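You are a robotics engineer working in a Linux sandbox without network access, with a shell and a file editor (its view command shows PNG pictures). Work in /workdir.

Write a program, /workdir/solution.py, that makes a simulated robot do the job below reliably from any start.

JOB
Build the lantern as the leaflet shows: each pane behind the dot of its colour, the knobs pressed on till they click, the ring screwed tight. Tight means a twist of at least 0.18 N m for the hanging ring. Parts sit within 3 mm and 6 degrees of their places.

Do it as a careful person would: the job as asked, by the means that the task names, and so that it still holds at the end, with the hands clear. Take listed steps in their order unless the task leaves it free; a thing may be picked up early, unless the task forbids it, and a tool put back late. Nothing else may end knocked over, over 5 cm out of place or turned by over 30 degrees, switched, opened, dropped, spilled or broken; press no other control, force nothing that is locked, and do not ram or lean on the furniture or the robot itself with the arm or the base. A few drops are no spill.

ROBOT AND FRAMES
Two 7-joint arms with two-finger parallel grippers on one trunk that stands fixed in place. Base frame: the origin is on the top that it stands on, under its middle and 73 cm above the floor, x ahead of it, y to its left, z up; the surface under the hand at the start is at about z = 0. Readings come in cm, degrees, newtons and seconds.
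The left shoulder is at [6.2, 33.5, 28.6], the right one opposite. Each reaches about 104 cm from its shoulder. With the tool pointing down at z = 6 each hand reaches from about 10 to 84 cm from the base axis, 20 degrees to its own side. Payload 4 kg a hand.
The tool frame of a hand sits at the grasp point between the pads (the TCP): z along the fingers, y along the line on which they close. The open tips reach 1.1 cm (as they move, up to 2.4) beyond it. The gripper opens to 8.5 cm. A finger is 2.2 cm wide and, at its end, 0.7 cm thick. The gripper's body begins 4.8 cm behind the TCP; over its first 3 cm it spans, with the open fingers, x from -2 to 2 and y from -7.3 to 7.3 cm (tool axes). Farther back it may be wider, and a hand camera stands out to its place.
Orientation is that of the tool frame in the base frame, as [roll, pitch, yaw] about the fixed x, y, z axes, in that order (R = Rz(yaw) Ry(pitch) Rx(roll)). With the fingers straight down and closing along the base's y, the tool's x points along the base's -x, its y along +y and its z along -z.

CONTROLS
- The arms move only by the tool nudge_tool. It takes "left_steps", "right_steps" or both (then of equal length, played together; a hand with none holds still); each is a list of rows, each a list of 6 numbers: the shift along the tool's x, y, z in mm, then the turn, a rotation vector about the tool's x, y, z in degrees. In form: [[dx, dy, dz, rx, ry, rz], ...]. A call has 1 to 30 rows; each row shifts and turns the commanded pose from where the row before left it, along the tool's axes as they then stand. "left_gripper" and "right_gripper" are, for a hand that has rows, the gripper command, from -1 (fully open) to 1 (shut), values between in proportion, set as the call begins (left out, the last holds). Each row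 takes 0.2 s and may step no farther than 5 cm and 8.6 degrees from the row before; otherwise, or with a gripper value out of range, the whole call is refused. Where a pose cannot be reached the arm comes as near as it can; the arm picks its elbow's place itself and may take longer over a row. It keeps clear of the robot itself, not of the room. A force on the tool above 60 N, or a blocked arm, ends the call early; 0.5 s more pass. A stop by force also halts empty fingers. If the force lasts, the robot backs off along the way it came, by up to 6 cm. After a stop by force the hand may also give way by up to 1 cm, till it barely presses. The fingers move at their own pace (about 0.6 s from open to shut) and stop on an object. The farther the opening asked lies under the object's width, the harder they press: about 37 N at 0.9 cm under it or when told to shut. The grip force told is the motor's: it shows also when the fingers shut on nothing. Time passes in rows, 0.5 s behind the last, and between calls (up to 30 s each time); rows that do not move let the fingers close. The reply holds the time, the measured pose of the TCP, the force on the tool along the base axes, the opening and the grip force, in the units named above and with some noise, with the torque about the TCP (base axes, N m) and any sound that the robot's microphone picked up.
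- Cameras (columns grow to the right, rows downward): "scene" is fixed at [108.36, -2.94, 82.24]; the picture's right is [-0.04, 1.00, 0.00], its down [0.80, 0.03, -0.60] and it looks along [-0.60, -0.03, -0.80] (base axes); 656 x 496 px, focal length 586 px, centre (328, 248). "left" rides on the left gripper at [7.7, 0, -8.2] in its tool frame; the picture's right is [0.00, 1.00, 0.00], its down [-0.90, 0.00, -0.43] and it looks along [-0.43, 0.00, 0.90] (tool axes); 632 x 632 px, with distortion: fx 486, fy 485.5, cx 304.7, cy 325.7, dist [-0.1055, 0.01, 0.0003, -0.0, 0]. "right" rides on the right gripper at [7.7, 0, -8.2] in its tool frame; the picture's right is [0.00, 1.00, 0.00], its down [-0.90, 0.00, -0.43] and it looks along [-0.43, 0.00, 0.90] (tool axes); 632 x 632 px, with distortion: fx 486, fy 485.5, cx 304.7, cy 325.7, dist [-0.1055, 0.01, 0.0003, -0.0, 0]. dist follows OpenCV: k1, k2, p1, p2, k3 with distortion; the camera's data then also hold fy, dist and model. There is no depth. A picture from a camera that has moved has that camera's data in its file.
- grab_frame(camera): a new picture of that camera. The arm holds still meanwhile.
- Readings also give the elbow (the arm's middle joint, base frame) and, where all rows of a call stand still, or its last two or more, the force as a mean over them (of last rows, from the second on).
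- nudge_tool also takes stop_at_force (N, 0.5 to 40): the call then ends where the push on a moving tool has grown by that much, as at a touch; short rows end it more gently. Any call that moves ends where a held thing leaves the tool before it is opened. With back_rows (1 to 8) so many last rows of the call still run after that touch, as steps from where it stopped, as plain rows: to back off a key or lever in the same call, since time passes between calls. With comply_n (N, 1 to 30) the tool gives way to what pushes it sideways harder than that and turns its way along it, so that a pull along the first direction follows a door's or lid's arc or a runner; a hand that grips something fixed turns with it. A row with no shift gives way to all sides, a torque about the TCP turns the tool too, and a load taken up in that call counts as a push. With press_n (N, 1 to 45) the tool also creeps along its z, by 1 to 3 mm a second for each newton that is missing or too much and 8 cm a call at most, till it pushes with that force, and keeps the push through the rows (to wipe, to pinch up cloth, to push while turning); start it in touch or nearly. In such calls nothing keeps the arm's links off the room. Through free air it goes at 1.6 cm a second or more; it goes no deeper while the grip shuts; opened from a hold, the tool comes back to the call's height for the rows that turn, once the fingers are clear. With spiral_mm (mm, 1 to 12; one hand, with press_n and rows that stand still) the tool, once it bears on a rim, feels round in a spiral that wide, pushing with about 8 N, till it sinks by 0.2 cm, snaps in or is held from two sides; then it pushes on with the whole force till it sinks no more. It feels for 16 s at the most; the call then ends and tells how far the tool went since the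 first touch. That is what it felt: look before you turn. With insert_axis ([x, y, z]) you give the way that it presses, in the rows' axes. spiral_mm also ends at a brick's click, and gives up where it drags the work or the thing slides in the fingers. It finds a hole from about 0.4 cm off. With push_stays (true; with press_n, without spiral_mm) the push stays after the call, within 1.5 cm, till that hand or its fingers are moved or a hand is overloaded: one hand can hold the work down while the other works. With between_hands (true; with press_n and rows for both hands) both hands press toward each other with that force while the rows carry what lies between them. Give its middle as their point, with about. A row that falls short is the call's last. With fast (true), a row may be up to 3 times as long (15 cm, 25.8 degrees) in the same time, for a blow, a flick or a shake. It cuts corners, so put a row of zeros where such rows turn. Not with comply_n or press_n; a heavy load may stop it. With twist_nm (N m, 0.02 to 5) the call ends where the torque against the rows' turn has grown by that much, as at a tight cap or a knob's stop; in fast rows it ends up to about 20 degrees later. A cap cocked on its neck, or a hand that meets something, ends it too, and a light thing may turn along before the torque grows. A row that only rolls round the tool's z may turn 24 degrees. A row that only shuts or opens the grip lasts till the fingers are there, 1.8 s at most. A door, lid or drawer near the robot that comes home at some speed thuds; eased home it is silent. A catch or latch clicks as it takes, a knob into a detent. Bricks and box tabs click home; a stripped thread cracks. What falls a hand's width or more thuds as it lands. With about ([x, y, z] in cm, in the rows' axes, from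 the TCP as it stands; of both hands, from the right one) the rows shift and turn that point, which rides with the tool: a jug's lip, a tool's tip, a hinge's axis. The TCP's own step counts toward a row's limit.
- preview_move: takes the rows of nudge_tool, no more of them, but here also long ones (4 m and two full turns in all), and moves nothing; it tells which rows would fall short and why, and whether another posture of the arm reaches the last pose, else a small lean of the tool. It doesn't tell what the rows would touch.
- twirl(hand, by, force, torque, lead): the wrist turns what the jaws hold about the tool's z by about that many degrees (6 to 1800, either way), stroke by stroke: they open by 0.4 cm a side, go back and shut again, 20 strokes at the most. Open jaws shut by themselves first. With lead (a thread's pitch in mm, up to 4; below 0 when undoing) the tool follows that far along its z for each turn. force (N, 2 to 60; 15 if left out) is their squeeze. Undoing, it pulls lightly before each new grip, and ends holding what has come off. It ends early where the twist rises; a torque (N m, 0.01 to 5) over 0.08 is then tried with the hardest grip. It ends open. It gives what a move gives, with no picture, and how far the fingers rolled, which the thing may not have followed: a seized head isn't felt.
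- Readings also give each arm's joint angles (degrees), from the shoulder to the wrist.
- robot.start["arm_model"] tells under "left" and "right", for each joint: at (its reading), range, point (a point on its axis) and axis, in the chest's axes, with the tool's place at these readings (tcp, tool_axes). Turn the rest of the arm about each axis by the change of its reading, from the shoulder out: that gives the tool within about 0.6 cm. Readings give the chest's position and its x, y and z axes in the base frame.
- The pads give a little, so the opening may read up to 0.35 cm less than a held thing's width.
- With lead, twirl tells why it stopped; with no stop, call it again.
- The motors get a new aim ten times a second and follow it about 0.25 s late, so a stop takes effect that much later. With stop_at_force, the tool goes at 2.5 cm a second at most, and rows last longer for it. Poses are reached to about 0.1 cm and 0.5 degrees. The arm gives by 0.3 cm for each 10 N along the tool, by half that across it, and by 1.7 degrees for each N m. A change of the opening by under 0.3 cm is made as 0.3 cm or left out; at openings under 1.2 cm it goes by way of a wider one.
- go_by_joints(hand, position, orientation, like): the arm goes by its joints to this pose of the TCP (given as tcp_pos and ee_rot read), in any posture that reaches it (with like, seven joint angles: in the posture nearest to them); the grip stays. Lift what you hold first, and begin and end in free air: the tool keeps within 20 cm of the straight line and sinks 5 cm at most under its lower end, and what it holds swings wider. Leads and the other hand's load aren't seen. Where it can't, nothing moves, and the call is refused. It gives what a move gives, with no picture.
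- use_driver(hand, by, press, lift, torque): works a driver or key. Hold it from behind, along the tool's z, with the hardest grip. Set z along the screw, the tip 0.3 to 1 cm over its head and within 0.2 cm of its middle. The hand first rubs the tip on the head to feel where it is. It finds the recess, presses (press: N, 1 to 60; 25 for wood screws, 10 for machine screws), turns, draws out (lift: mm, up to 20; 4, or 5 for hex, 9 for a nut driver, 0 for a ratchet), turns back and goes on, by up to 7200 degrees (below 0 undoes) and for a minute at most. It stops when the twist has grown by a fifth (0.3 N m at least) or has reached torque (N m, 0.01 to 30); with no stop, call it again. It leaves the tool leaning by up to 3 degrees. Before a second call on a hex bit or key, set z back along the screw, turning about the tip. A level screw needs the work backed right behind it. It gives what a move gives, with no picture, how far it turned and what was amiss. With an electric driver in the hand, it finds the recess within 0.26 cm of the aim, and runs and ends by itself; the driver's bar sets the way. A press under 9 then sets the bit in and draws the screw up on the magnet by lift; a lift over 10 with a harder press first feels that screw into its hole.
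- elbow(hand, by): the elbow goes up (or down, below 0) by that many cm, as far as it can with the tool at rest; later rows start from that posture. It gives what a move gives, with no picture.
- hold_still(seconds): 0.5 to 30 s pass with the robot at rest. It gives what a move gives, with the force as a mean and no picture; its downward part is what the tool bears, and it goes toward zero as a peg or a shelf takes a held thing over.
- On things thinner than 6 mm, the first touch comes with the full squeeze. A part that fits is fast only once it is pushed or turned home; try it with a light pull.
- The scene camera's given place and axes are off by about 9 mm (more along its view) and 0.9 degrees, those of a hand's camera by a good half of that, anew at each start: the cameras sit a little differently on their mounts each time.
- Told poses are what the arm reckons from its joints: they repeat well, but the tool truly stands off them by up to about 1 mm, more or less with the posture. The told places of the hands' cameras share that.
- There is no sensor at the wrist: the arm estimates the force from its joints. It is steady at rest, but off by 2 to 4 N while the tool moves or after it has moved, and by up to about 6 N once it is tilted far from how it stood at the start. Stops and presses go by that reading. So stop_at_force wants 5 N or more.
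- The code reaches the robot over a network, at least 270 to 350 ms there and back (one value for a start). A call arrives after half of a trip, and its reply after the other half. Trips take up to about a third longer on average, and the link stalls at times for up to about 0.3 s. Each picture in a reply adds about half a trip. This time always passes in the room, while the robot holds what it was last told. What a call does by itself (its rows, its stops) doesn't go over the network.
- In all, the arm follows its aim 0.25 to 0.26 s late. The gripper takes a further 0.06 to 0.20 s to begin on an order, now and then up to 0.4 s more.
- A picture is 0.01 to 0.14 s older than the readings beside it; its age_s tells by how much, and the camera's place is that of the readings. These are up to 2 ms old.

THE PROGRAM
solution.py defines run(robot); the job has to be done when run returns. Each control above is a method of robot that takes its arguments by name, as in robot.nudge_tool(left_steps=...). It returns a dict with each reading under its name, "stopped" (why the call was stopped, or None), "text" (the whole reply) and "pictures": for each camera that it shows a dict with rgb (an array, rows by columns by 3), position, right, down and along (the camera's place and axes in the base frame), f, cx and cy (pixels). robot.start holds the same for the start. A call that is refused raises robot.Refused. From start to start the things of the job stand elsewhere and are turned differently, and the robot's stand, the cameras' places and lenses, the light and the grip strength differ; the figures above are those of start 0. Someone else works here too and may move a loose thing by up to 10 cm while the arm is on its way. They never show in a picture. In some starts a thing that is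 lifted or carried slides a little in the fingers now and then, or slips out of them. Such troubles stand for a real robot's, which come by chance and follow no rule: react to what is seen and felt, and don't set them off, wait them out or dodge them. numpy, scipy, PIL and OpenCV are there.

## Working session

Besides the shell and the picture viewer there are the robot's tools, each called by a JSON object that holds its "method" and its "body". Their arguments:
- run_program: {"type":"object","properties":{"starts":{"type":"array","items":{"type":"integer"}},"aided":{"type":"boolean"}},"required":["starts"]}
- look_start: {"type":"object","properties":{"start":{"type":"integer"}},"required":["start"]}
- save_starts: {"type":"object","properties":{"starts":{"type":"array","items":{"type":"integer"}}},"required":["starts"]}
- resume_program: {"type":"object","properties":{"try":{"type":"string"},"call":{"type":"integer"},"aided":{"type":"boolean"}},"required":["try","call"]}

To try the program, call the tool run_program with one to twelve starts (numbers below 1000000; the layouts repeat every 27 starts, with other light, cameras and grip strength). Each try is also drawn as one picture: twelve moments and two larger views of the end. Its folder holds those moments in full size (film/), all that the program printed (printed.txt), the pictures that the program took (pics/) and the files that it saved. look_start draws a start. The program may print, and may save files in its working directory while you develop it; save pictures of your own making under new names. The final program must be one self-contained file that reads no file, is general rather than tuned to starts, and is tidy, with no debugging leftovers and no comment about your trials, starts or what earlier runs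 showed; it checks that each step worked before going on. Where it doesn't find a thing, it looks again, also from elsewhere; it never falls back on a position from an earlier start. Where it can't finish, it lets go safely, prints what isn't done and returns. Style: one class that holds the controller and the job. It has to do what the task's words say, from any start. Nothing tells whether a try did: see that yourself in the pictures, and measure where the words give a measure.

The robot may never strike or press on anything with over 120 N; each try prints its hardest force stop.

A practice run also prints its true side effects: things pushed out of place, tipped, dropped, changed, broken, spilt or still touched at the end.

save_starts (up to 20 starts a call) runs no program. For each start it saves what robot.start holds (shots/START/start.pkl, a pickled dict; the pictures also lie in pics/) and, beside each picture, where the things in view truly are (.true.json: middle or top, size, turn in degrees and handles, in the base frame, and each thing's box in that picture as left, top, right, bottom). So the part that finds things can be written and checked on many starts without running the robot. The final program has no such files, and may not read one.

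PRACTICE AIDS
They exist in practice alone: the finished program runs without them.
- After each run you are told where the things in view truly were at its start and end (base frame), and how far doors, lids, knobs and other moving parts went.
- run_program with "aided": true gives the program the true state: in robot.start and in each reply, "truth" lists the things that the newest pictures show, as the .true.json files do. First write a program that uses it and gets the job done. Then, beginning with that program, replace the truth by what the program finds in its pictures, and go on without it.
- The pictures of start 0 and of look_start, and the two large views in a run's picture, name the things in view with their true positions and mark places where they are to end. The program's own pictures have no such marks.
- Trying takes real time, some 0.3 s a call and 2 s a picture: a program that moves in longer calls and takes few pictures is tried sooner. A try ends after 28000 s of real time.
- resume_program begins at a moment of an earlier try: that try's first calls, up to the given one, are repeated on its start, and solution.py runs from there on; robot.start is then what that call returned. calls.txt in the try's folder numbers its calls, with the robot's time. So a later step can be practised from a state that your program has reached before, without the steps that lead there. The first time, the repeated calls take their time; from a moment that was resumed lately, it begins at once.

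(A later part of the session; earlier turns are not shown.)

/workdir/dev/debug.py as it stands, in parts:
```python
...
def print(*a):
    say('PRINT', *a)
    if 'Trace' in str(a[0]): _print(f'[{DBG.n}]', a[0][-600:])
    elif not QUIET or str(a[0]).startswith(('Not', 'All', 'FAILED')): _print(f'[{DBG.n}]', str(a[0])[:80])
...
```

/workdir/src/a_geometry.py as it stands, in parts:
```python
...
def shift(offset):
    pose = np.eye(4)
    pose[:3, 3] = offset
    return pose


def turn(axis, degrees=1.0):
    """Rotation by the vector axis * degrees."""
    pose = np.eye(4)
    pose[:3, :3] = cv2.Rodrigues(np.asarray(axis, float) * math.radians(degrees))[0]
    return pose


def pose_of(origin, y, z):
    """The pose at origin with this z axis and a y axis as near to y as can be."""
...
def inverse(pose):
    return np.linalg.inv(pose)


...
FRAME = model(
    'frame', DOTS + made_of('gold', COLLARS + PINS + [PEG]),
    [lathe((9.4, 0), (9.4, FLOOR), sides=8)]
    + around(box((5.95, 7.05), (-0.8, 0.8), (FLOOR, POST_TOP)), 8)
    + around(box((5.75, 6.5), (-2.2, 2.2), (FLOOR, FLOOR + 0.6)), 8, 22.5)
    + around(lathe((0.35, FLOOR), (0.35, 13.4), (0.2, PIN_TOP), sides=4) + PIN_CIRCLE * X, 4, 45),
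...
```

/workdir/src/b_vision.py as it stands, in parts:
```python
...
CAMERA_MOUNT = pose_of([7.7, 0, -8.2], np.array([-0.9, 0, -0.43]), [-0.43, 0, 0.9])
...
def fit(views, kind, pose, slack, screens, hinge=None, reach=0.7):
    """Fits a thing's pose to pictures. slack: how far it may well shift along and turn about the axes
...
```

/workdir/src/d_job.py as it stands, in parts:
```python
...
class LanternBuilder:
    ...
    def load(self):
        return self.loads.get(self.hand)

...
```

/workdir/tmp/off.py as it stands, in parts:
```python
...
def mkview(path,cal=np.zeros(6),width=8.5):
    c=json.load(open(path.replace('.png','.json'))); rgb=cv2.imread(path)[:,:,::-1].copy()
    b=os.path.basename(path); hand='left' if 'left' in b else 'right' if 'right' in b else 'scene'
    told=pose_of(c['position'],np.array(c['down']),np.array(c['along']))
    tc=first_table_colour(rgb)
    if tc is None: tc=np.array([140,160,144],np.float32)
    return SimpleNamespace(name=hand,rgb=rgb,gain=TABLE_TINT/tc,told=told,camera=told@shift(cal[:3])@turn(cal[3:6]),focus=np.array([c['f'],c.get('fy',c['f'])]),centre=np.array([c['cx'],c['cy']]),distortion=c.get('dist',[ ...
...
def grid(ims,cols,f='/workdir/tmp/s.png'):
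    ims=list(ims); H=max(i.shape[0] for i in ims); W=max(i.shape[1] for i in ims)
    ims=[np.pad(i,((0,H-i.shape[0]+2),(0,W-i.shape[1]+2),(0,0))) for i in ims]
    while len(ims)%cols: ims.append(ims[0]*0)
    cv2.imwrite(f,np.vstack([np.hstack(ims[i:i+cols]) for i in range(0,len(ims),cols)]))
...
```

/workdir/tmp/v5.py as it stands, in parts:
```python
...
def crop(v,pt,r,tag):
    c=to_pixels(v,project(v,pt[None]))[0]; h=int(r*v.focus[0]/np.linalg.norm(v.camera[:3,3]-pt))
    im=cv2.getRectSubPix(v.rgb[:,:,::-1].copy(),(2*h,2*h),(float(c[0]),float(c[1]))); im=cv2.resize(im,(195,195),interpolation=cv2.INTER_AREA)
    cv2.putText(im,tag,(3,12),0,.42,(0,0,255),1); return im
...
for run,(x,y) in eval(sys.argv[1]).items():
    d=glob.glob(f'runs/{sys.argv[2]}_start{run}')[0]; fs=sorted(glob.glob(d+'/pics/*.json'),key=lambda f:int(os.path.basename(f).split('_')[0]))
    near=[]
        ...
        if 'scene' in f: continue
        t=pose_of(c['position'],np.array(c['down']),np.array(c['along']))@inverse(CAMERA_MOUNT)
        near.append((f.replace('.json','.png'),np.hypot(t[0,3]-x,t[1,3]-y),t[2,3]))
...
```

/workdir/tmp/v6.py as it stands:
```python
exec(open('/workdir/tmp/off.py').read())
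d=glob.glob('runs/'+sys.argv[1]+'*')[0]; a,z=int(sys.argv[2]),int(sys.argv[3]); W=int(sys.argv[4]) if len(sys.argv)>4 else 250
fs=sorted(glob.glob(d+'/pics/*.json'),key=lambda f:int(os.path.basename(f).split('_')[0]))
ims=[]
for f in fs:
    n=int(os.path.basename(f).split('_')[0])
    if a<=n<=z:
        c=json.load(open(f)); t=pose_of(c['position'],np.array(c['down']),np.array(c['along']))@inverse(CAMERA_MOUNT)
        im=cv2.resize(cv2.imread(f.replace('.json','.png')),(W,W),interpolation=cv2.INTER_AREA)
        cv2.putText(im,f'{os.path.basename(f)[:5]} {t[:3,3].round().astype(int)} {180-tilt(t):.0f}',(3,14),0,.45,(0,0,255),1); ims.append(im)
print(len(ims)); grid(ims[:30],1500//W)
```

View /workdir/tmp/s1.png

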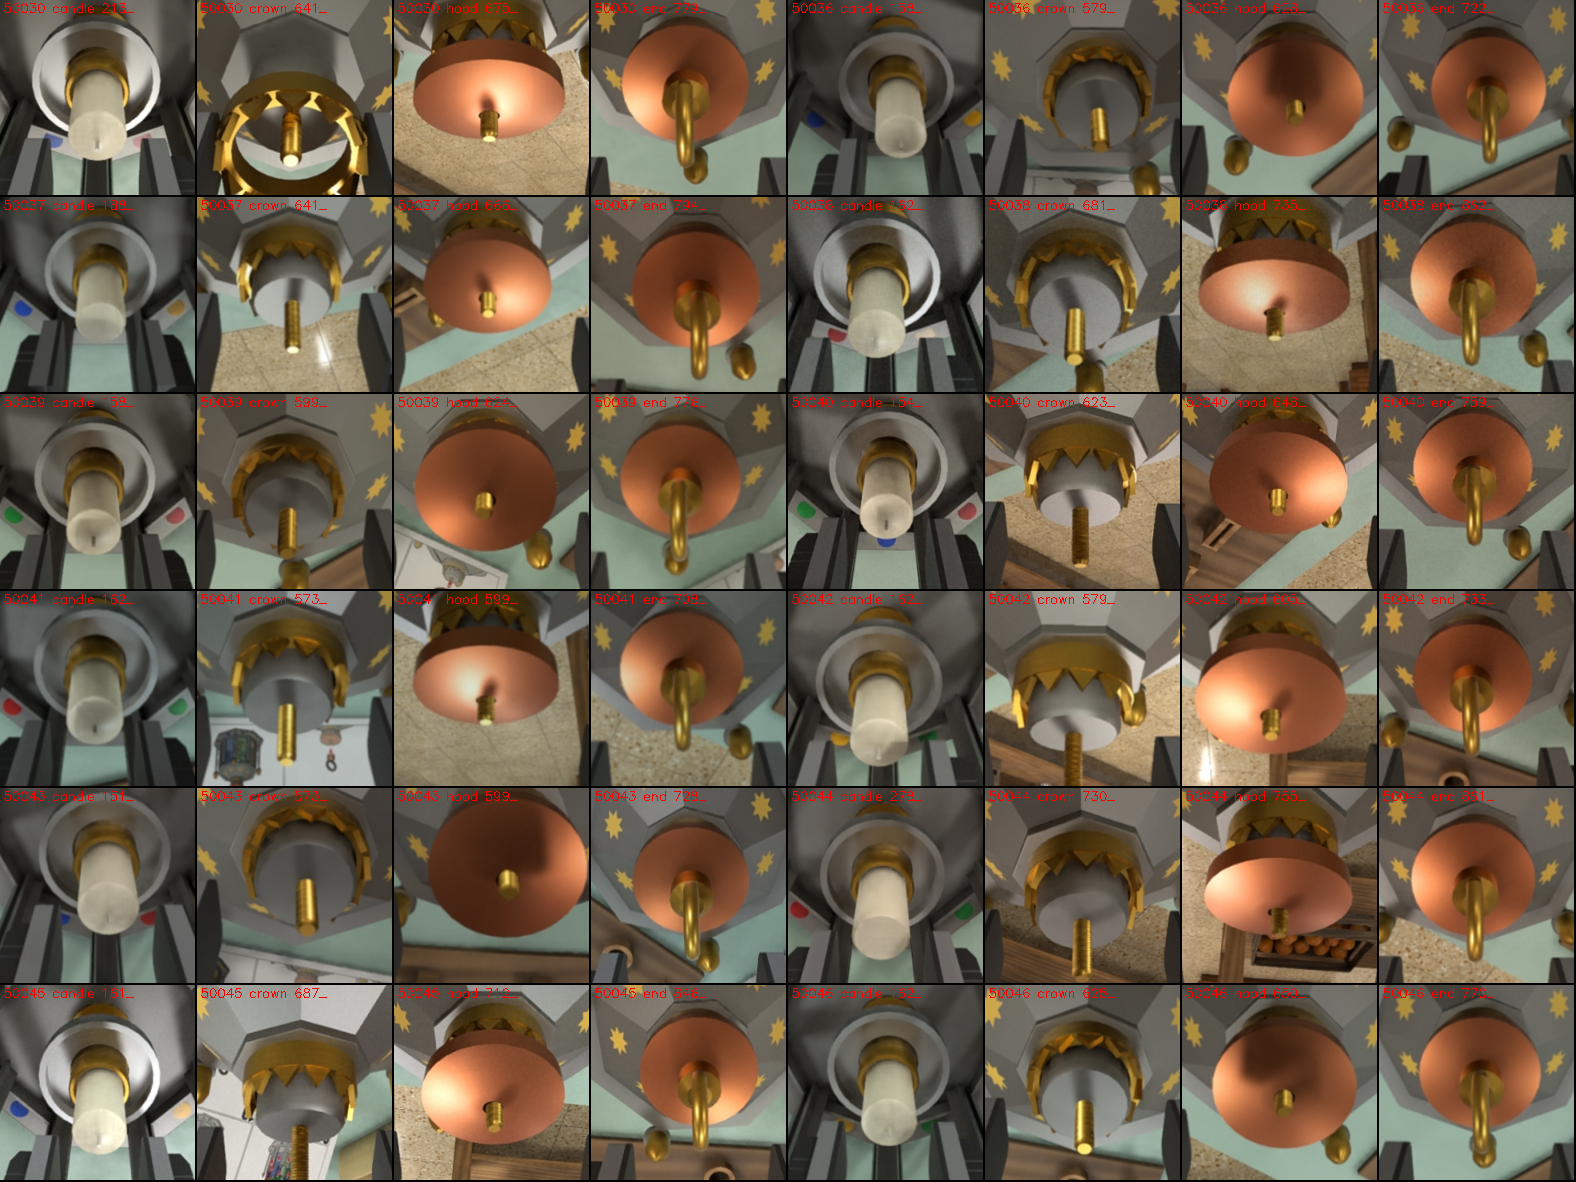

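View /workdir/tmp/s.png

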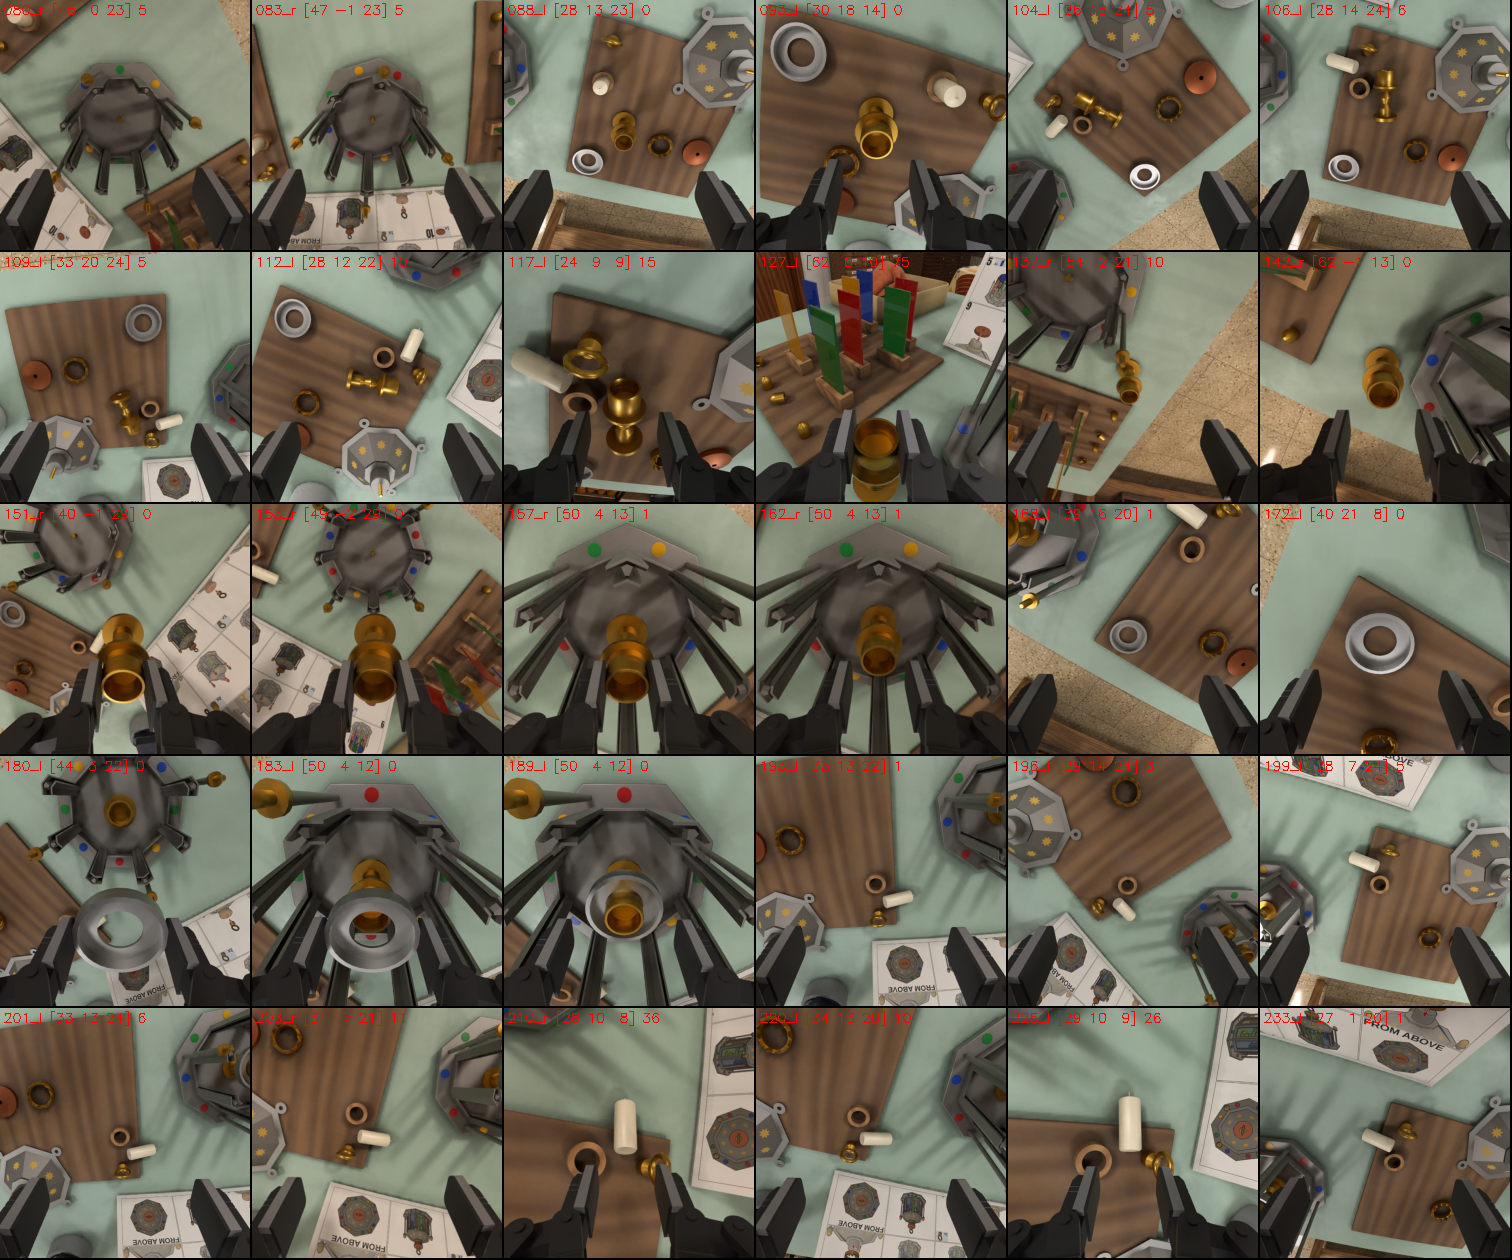

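```bash
cd /workdir && cat > tmp/v7.py <<'E'
src5=open('/workdir/tmp/v5.py').read().split('ims=[]')[0]; exec(src5)
ims=[]
for run,(x,y) in eval(sys.argv[1]).items():
    d=glob.glob(f'runs/{sys.argv[2]}_start{run}')[0]; fs=sorted(glob.glob(d+'/pics/*.json'),key=lambda f:int(os.path.basename(f).split('_')[0]))
    near=[]
    for f in fs:
        c=json.load(open(f))
        if 'scene' in f: continue
        t=pose_of(c['position'],np.array(c['down']),np.array(c['along']))@inverse(CAMERA_MOUNT)
        near.append((f.replace('.json','.png'),np.hypot(t[0,3]-x,t[1,3]-y),t[2,3]))
    f=[f for f,r,z in near if z>29][-2]
    v=mkview(f); im=cv2.resize(v.rgb[:,:,::-1].copy(),(300,300),interpolation=cv2.INTER_AREA)
    film=sorted(glob.glob(d+'/film/*'))
    c=[f for f,r,z in near if 6.5<r<11 and 16<z<21.5 and int(os.path.basename(f)[:3])>400]
    for f in (c[0],c[-1]):
        im=cv2.resize(cv2.imread(f)[100:500,110:510],(250,250),interpolation=cv2.INTER_AREA); cv2.putText(im,f'{run} {os.path.basename(f)[:3]}',(3,12),0,.42,(0,0,255),1); ims.append(im)
if sys.argv[2]=='039':
    d='runs/039_start50044/pics/'
    ims.append(cv2.resize(crop(mkview(glob.glob(d+'279*.png')[0]),np.array([50,4.1,12.3]),1.8,''),(250,250)))
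    for n in (83,88,104,106,109,112,127,137):
        v=mkview(glob.glob(d+f'{n:03d}*.png')[0])
        print(n,[round(fit([v],FRAME,shift(p)@turn(Z,167.5),(.3,.3,.1,.5,.5,2),[])[1],2) for p in ([45.5,-2.4,0],[50,4.1,0])])
grid(ims,6)
E
python3 tmp/v7.py "{50030:(46.6,-2),50036:(44.9,-10.7),50037:(46.6,-6.8),50038:(51.2,-.9),50039:(47.1,-8.1),50040:(44.5,-2.4),50041:(49,6.5),50042:(48.6,-1),50043:(48,-5.5),50044:(50,4.1),50045:(46.5,-1.4),50046:(46.9,-11.4)}" 039
```

```text
Traceback (most recent call last):
  File "/workdir/tmp/v7.py", line 19, in <module>
    ims.append(cv2.resize(crop(mkview(glob.glob(d+'279*.png')[0]),np.array([50,4.1,12.3]),1.8,''),(250,250)))
                                      ~~~~~~~~~~~~~~~~~~~~~~~^^^
IndexError: list index out of range
```

View /workdir/tmp/s.png

```text
The path /workdir/tmp/s.png does not exist. Please provide a valid path.
```

View /workdir/runs/039_start50044/film.png

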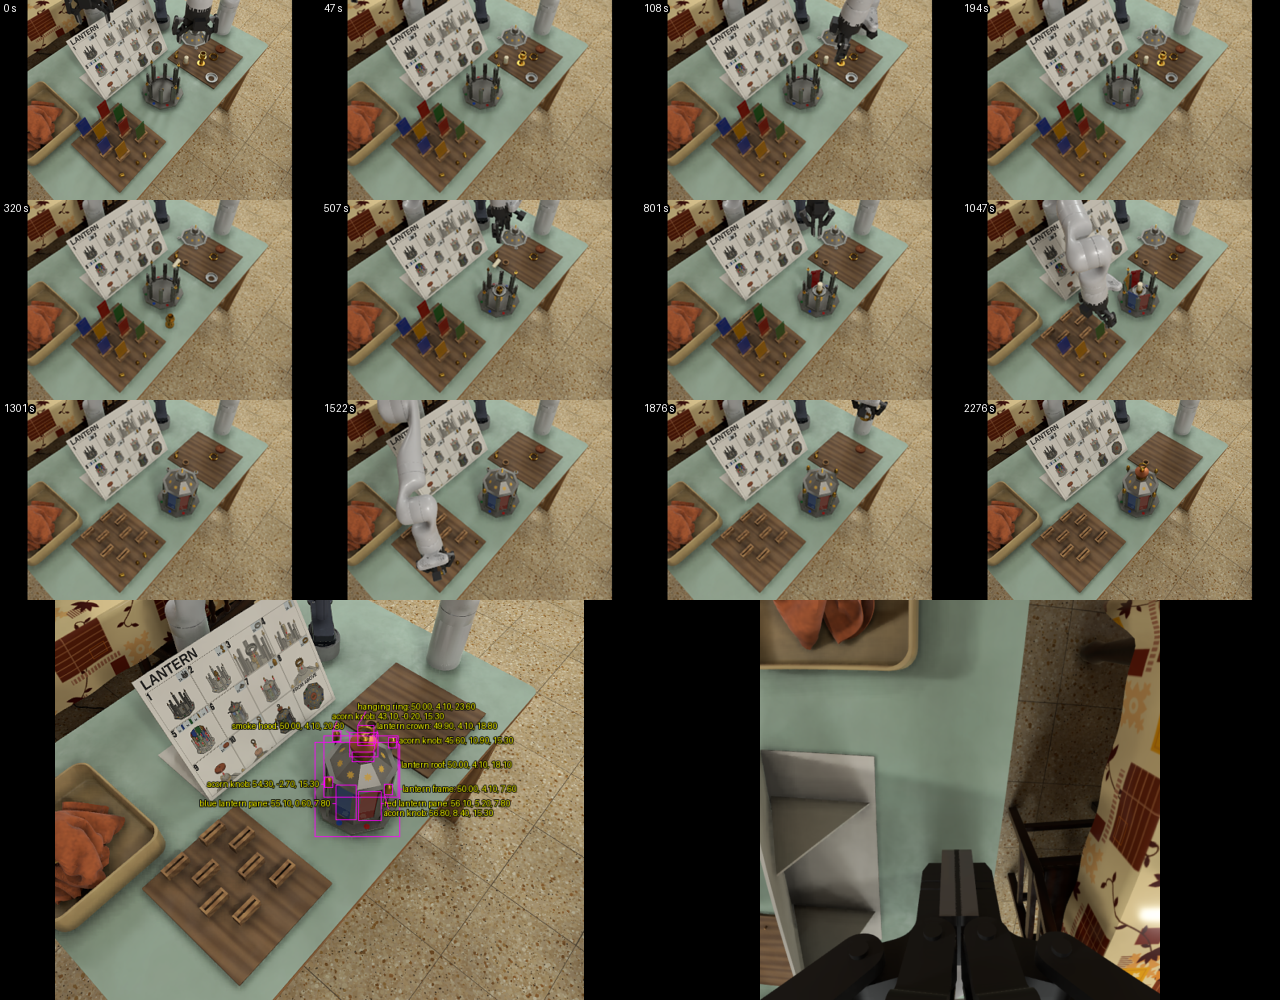

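```bash
cd /workdir && sed -i "s/279\*/278*/; s/(83,88,104,106,109,112,127,137)/(137,142,151,153,157)/" tmp/v7.py && python3 tmp/v7.py "{50030:(46.6,-2),50036:(44.9,-10.7),50037:(46.6,-6.8),50038:(51.2,-.9),50039:(47.1,-8.1),50040:(44.5,-2.4),50041:(49,6.5),50042:(48.6,-1),50043:(48,-5.5),50044:(50,4.1),50045:(46.5,-1.4),50046:(46.9,-11.4)}" 039
```

```text
137 [0.62, 0.06]
142 [0.01, 0.56]
151 [0.03, 0.88]
153 [0.08, 0.79]
157 [0.05, 0.42]
```

View /workdir/tmp/s.png

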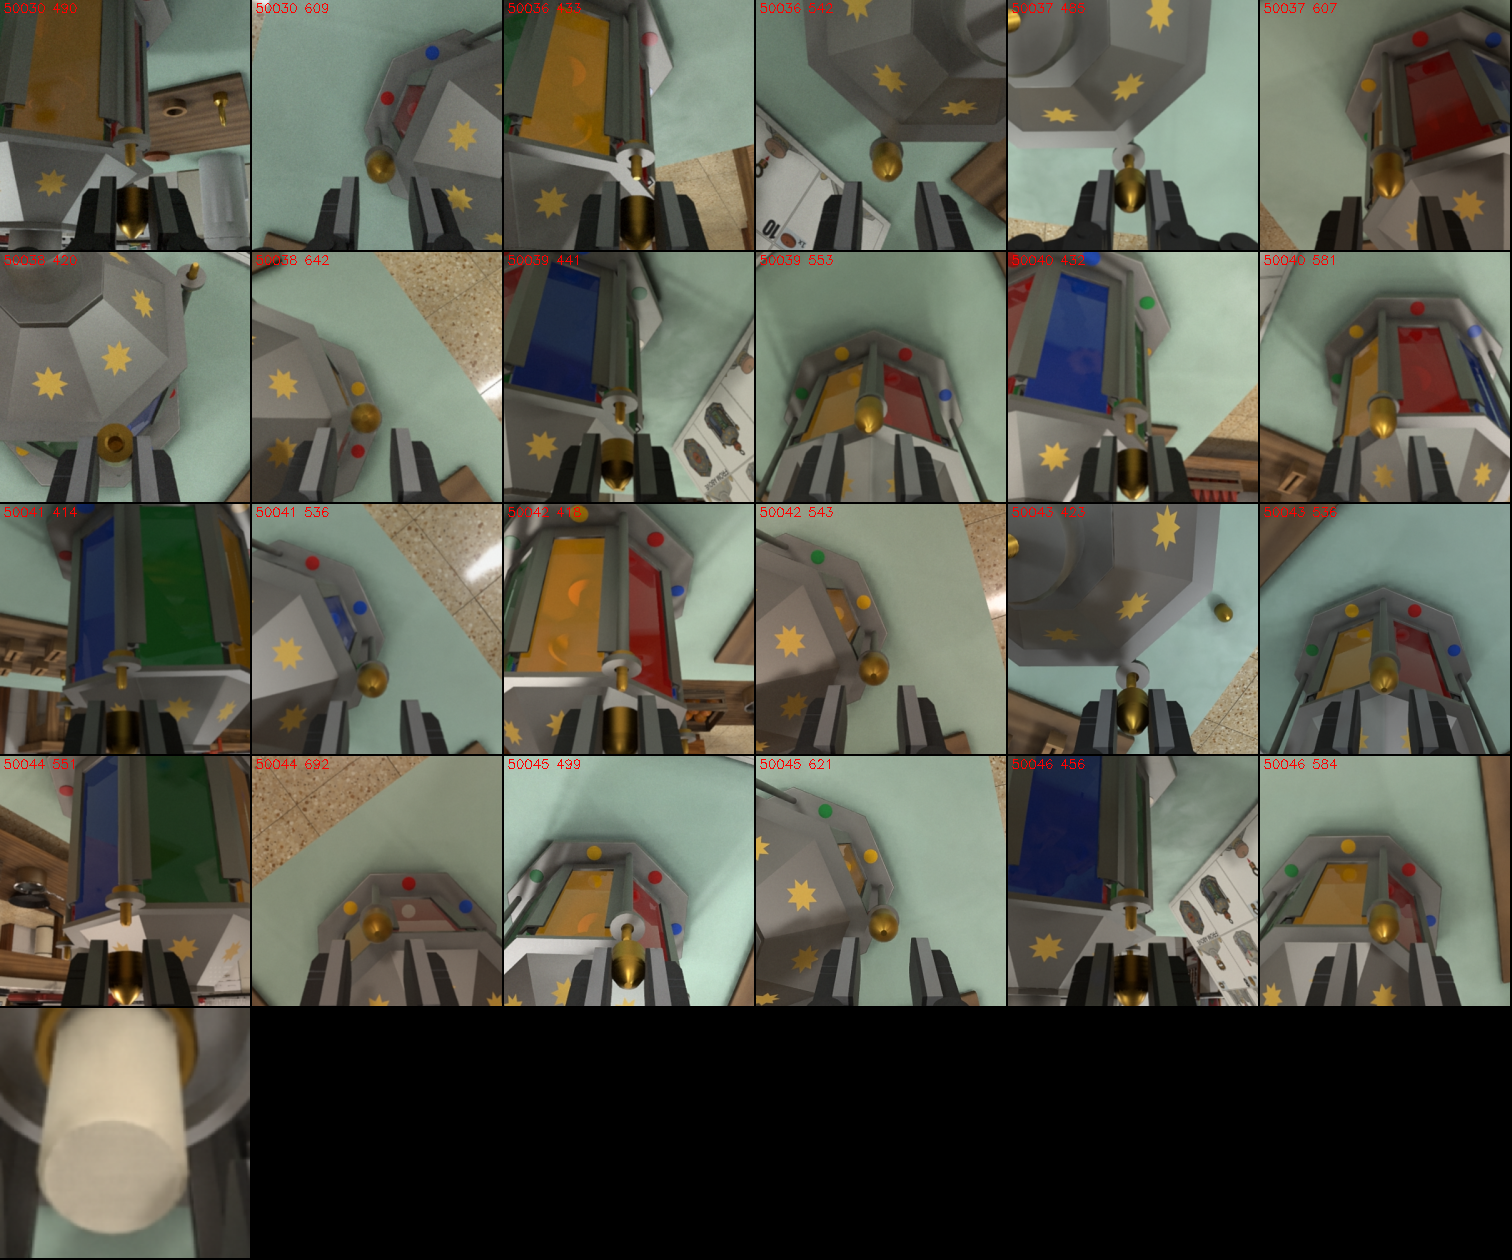

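```bash
cd /workdir && python3 tmp/v6.py 039_start50044 193 280 300; cp tmp/s.png tmp/s1.png; python3 tmp/v6.py 039_start50038 400 480 300; sed -n 120,351p src/a_geometry.py
```

```text
16
14


def hoop(section, count):
    """Convex segments of a ring about z whose cross-section is given as (radius, height) pairs."""
    half = 180 / count
    stretch = 1 + math.radians(half) ** 2 / 3
    return around([r * stretch * heading(a) + h * Z for r, h in section for a in (-half, half)], count)


def solid(pieces):
    """The faces of convex pieces: rows of outward normal and offset, and each piece's first row."""
    faces = [np.unique(ConvexHull(piece).equations.round(4), axis=0) for piece in pieces]
    return np.vstack(faces), np.cumsum([0] + [len(f) for f in faces[:-1]])


def depth_outside(body, points):
    """About how far each point lies outside a solid; below zero within it."""
    faces, firsts = body
    return np.maximum.reduceat(points @ faces[:, :3].T + faces[:, 3], firsts, axis=1).min(axis=1)


def behind(body, eye, points):
    """Which points a solid hides from the eye."""
    faces, firsts = body
    start = faces[:, :3] @ eye + faces[:, 3]
    rate = (points - eye) @ faces[:, :3].T + 1e-9
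    crossing = -start / rate
    enters = np.maximum.reduceat(np.where(rate < 0, crossing, 0), firsts, axis=1)
    leaves = np.minimum.reduceat(np.where(rate > 0, crossing, 0.99), firsts, axis=1)
    return (enters < np.minimum(leaves, 0.99)).any(axis=1)


def skin(pieces, spacing=0.9):
    """Points that cover the surface of convex pieces."""
    points = []
    for piece in pieces:
        for a, b, c in piece[ConvexHull(piece).simplices]:
            n = math.ceil(max(np.linalg.norm([b - a, c - a, c - b], axis=1)) / spacing)
            i, j = np.nonzero(np.add.outer(np.arange(n + 1), np.arange(n + 1)) <= n)
            points.append(a + np.outer(i, b - a) / n + np.outer(j, c - a) / n)
    points = np.vstack(points)
    return points[np.unique(np.round(points / (0.6 * spacing)), axis=0, return_index=True)[1]]


def shape(bulk, spacing=0.9):
    """Something that hides and obstructs, made of convex pieces."""
    return SimpleNamespace(bulk=bulk, corners=np.vstack(bulk), body=solid(bulk), skin=skin(bulk, spacing))


def model(name, looks, bulk, core, rests, falls=(), opaque=False, holder=None, underside=None, spacing=0.9, **details):
    """A kind of thing.

    looks: (material, convex piece) pairs whose outline is looked for; bulk: its coarse shape, which
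    hides some of that outline if opaque; core: (material, point) pairs that a search tests; rests:
    the poses it may lie in; falls: those it may end in when it drops among other things; holder: the
    shape of what it may stand in; underside: the kind it looks like from below, if that differs.
    """
    ends = np.cumsum([0] + [len(piece) for _, piece in looks])
    return SimpleNamespace(
        name=name, points=np.vstack([piece for _, piece in looks]), core=core, rests=rests, falls=list(falls),
        opaque=opaque, holder=holder, underside=underside, top=np.vstack(bulk)[:, 2].max() * Z,
        pieces=[(material, a, b) for (material, _), a, b in zip(looks, ends, ends[1:])],
        **vars(shape(bulk, spacing)), **details)


def made_of(material, pieces):
    return [(material, np.asarray(piece, float)) for piece in pieces]


def spun(pose, span, step):
    return [turn(Z, yaw) @ pose for yaw in np.arange(0, span, step)]


def on_side(height, slope=0.0):
    """Poses of a thing that lies on its side with its origin at this height."""
    return spun(shift(height * Z) @ turn(X, 90 + slope), 360, 20)


def on_head(height):
    """The pose of a thing of this height that is turned upside down."""
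    return shift(height * Z) @ turn(X, 180)


def along_axis(*heights):
    return [height * Z for height in heights]


def grip(height, closing, width, cover, lying=False, low=False, early=0.0):
    """A way to hold a part.

    height: where on its axis; closing: along which of its axes (None: any way across); width: how wide
    it is there; cover: how far the finger tips pass that point; lying: it only serves for a part that
    lies; low: the tips go down to the table, but no farther; early: how high over its seat the part is let go.
    """
    return SimpleNamespace(height=height, closing=closing, width=width, cover=cover, lying=lying or low, low=low,
                           early=early)


UPRIGHT = [np.eye(4)]
BOARD = 0.8
FLOOR, POST_TOP, COLLAR, EAVES, PIN_TOP = 1.8, 12.6, 13.8, 13.88, 15.2
PIN_CIRCLE, DOT_CIRCLE, GROOVE = 8.1, 7.7, 6.13
COLOURS = ('red', 'gold', 'green', 'blue')
PEG = lathe((0.38, FLOOR), (0.38, 3.3), (0.28, 3.4), sides=12)
COLLARS = around(lathe((0.6, 13.4), (0.6, COLLAR), sides=12) + PIN_CIRCLE * X, 4, 45)
PINS = around(lathe((0.22, COLLAR), (0.22, 15.05), (0.14, PIN_TOP), sides=8) + PIN_CIRCLE * X, 4, 45)
DOTS = list(zip(COLOURS * 2, around(circle(0.63, FLOOR + 0.05, 16) + DOT_CIRCLE * X, 8, 22.5)))
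FRAME = model(
    'frame', DOTS + made_of('gold', COLLARS + PINS + [PEG]),
    [lathe((9.4, 0), (9.4, FLOOR), sides=8)]
    + around(box((5.95, 7.05), (-0.8, 0.8), (FLOOR, POST_TOP)), 8)
    + around(box((5.75, 6.5), (-2.2, 2.2), (FLOOR, FLOOR + 0.6)), 8, 22.5)
    + around(lathe((0.35, FLOOR), (0.35, 13.4), (0.2, PIN_TOP), sides=4) + PIN_CIRCLE * X, 4, 45),
    [(colour, dot.mean(axis=0)) for colour, dot in DOTS] + made_of('gold', around([PIN_CIRCLE, 0, COLLAR], 4, 45)),
    spun(np.eye(4), 180, 3), opaque=True, symmetry=180)
CAGE = shape(FRAME.bulk[1:])

CANDLESTICK = model(
    'candlestick',
    made_of('gold', [lathe((1.9, 0), (1.9, 0.4)), lathe((0.88, 0.4), (0.88, 1.8), (0.55, 2.6)),
                     lathe((0.55, 2.6), (0.85, 3.45), (0.55, 4.3)), lathe((0.55, 4.3), (1.0, 4.8)),
                     lathe((1.9, 4.8), (1.9, 5.2)), lathe((1.33, 5.2), (1.33, 7.5))]),
    [lathe((1.9, 0), (1.9, 0.4), sides=8), lathe((0.85, 0.4), (0.85, 4.8), sides=6),
     lathe((1.9, 4.8), (1.9, 5.2), sides=8), lathe((1.33, 5.2), (1.33, 7.5), sides=8)],
    made_of('gold', [*along_axis(1, 2, 3.5, 5, 6, 7), *circle(1.3, 0.3, 6), *circle(1.3, 5, 6), *circle(0.8, 7, 6)]),
    UPRIGHT + on_side(1.9), symmetry=0,
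    grips=[grip(6.85, None, 2.66, 1.2), grip(2.9, None, 1.75, 0.9)])

PAN_BOTTOM = model(
    'drip pan', made_of('steel', hoop([(2.8, 0), (1.42, 0)], 20)),
    [lathe((2.8, 0), (2.8, 1.1), sides=10)], made_of('steel', circle(2.1, 0.7, 12)), [on_head(1.1)])
PAN = model(
    'drip pan', made_of('steel', hoop([(2.8, 1.1), (2.45, 1.1), (1.42, 0.25)], 20)), PAN_BOTTOM.bulk, PAN_BOTTOM.core,
    UPRIGHT, PAN_BOTTOM.rests, underside=PAN_BOTTOM, symmetry=0, grips=[grip(0.65, None, 5.6, 0.45)])

CANDLE = model(
    'candle', made_of('wax', [lathe((1.0, 0), (1.0, 4.65))]),
    [lathe((1.0, 0), (1.0, 5.0), sides=8)],
    made_of('wax', [*circle(0.5, 1.4, 3), *circle(0.5, 2.5, 3), *circle(0.5, 3.5, 3), *circle(0.5, 4.5, 3)]),
    UPRIGHT + on_side(1.0), holder=shape([lathe((1.6, 0), (1.6, 1.3), sides=8)]), symmetry=0,
    grips=[grip(3.9, None, 2.0, 0.8), grip(2.5, None, 2.0, 0.8)])

HOLDER = shape([box((-2.9, 2.9), (-1.0, 1.0), (0, 2.0))])
SHEET = box((-2.2, 2.2), (-0.15, 0.15), (0, 12))
PANES = {colour: model(
    f'{colour} pane'.replace('gold', 'yellow'), made_of(colour, [SHEET]), [SHEET],
    made_of(colour, box((-1.7, 0, 1.7), (0,), (3, 6, 9, 10.5, 11.6))),
    spun(np.eye(4), 180, 10) + on_side(0.15),
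    [pose for slope in (-16, -38, -60) for pose in on_side(0.15, slope)]
    + [pose @ turn(Z, 90) for slope in (0, -12) for pose in on_side(2.2, slope)], holder=HOLDER, symmetry=180,
    grips=[grip(11.0, Y, 0.3, 0.8)] + [grip(height, X, 4.4, 0.5, low=True) for height in (6, 3.5, 1.2)]
    + [grip(1.0, Y, 0.3, 0.8, lying=True), grip(10.9, X, 4.4, 0.8, early=1.2)])
    for colour in COLOURS}

STAR = [shift([4.39, 0, 1.7]) @ turn(Y, 42) @ turn(Z, 45 * i) for i in range(4)]
STARS = [piece for pose in STAR
         for piece in around(carry(pose, [0.85 * X, 0.41 * Y, -0.85 * X, -0.41 * Y]), 8, 22.5)]
STUD = lathe((0.29, 6.2), (0.29, 8.25), (0.2, 8.4), sides=12)
SHELL = [lathe((7.35, 0), (7.35, 0.3), sides=8), lathe((6.1, 0.3), (2.3, 3.4), sides=8),
         lathe((2.6, 3.4), (2.6, 3.8), sides=8)]
ROOF = model(
    'roof', made_of('gold', STARS + [STUD]) + made_of('steel', SHELL + [lathe((1.55, 3.8), (1.55, 6.2))] + around(
        lathe((0.9, 0), (0.9, 0.3), sides=16) + PIN_CIRCLE * X, 4, 45)),
    SHELL + [lathe((1.55, 3.8), (1.55, 6.2), sides=8), lathe((0.3, 6.2), (0.3, 8.4), sides=4)]
    + around(lathe((0.9, 0), (0.9, 0.3), sides=6) + PIN_CIRCLE * X, 4, 45),
    made_of('gold', around([4.39, 0, 1.7], 8, 22.5) + along_axis(7.3))
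    + made_of('steel', around([6.3, 0, 0.3], 8, 22.5) + around([8.6, 0, 0.3], 4, 45) + around([7.6, 0, 0.3], 4, 45)),
    spun(np.eye(4), 90, 5), opaque=True, spacing=0.5, symmetry=90, grips=[grip(5.2, None, 3.1, 1.0)])

ROOFED_FRAME = model(
    'lantern', DOTS + made_of('gold', PINS + [piece + EAVES * Z for piece in STARS + [STUD]]),
    FRAME.bulk + [piece + EAVES * Z for piece in ROOF.bulk],
    FRAME.core + [(material, point + EAVES * Z) for material, point in ROOF.core],
    FRAME.rests, opaque=True, symmetry=180)

KNOB = model(
    'knob', made_of('gold', [lathe((0.75, 0), (0.75, 1.2), (0.6, 1.6), (0.33, 1.95), (0.05, 2.15))]),
    [lathe((0.75, 0), (0.75, 1.3), (0.2, 2.1), sides=6)],
    made_of('gold', [*circle(0.5, 0.3, 4), *circle(0.5, 1.1, 4), *along_axis(1.8)]),
    UPRIGHT + on_side(0.75), symmetry=0,
    grips=[grip(height, None, 1.5, 0.55, early=0.25) for height in (0.95, 1.15)]
    + [grip(1.07, Z, 2.15, 0.55, lying=True)])

TOOTH = [[r, y, 1.0] for r in (1.75, 2.05) for y in (-0.42, 0.42)] + [[1.75, 0, 1.7], [2.05, 0, 1.7]]
CROWN = model(
    'crown', made_of('gold', hoop([(1.65, 0), (2.12, 0), (2.12, 1), (1.65, 1)], 16) + around(TOOTH, 12)),
    hoop([(1.65, 0), (2.0, 0), (2.0, 1.5), (1.65, 1.5)], 8), made_of('gold', circle(1.9, 0.8, 12)),
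    spun(np.eye(4), 30, 10), on_side(2.12), symmetry=0, grips=[grip(0.65, None, 4.24, 0.45)])

HOOD = model(
    'smoke hood', made_of('copper', [lathe((2.6, 0), (2.6, 0.6), (0.35, 1.2))]),
    [lathe((2.6, 0), (2.6, 0.6), (0.4, 1.2), sides=10)], made_of('copper', [*circle(2.1, 0.6, 8), *circle(1, 0.8, 4)]),
    UPRIGHT, symmetry=0, grips=[grip(0.4, None, 5.2, 0.28), grip(0.5, None, 5.2, 0.25)])

NUT = (0.88, 0), (0.88, 1.05), (0.45, 1.5)
LOOP = shift(2.7 * Z) @ turn(X, 90)
RING = model(
    'ring', made_of('gold', [lathe(*NUT)] + [
        carry(LOOP, piece) for piece in hoop([(1.2 + x, y) for x, y, _ in circle(0.28, 0, 8)], 12)]),
    [lathe(*NUT, sides=8), carry(LOOP, lathe((1.46, -0.22), (1.46, 0.22), sides=8))],
    made_of('gold', [*circle(0.5, 0.3, 4), *circle(0.5, 1.0, 4), *carry(LOOP, circle(1.2, 0, 10))]),
    spun(np.eye(4), 180, 20) + on_side(1.06, 11), symmetry=180,
    grips=[grip(3.1, Y, 0.55, 1.0), grip(0.1, None, 1.76, 0.65, lying=True), grip(2.7, X, 2.92, 0.6, low=True)])
DISCS = [PAN, CROWN, HOOD]
PASSED_ON = [RING, *DISCS, *PANES.values()]


def nearest_alike(kind, pose, reference):
    """Of the poses in which a thing looks the same, the one that is turned least from a reference."""
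    spin = bearing(reference[:3, 0] @ pose[:3, :3])
    return pose @ turn(Z, kind.symmetry * round(spin / kind.symmetry) if kind.symmetry else spin)


def seat(step, kind, pose, host=None, depth=2.0, caught=0.8, toll=0.0, onward=None):
    """A place for a part: the leaflet's step, what goes there, its pose in the frame, onto what it
    slides, from how high, from which height on it can no longer fall off, and what speaks against it.
    A place in the air has onward: how the part is to sit in the hand that takes it over there."""
    return SimpleNamespace(step=step, kind=kind, pose=pose, host=host, depth=depth, caught=caught, toll=toll,
                           onward=onward)


SEATS = [
    seat(2, CANDLESTICK, shift(FLOOR * Z), FRAME, 1.6, 0.8),
    seat(3, PAN, shift((FLOOR + 5.25) * Z), CANDLESTICK, 2.25, 1.4),
    seat(4, CANDLE, shift((FLOOR + 6.0) * Z), CANDLESTICK, 1.5, 0.9),
    *[seat(5, PANES[colour], turn(Z, 22.5 + 45 * i) @ shift([GROOVE, 0, FLOOR]) @ turn(Z, 90), FRAME,
           POST_TOP - FLOOR, 7.0) for i, colour in enumerate(COLOURS * 2)],
    seat(6, ROOF, shift(EAVES * Z), FRAME, PIN_TOP - EAVES, 0.65),
    *[seat(7, KNOB, shift(PIN_CIRCLE * heading(45 + 90 * i) + (EAVES + 0.3) * Z), FRAME, 1.05, 0.7) for i in range(4)],
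    seat(8, CROWN, shift((EAVES + 3.8) * Z), ROOF, 2.4, 1.4),
    seat(9, HOOD, shift((EAVES + 6.2) * Z), ROOF, 2.2, 1.3),
    seat(10, RING, shift((EAVES + 7.45) * Z), ROOF, 1.0, 1.3)]
```

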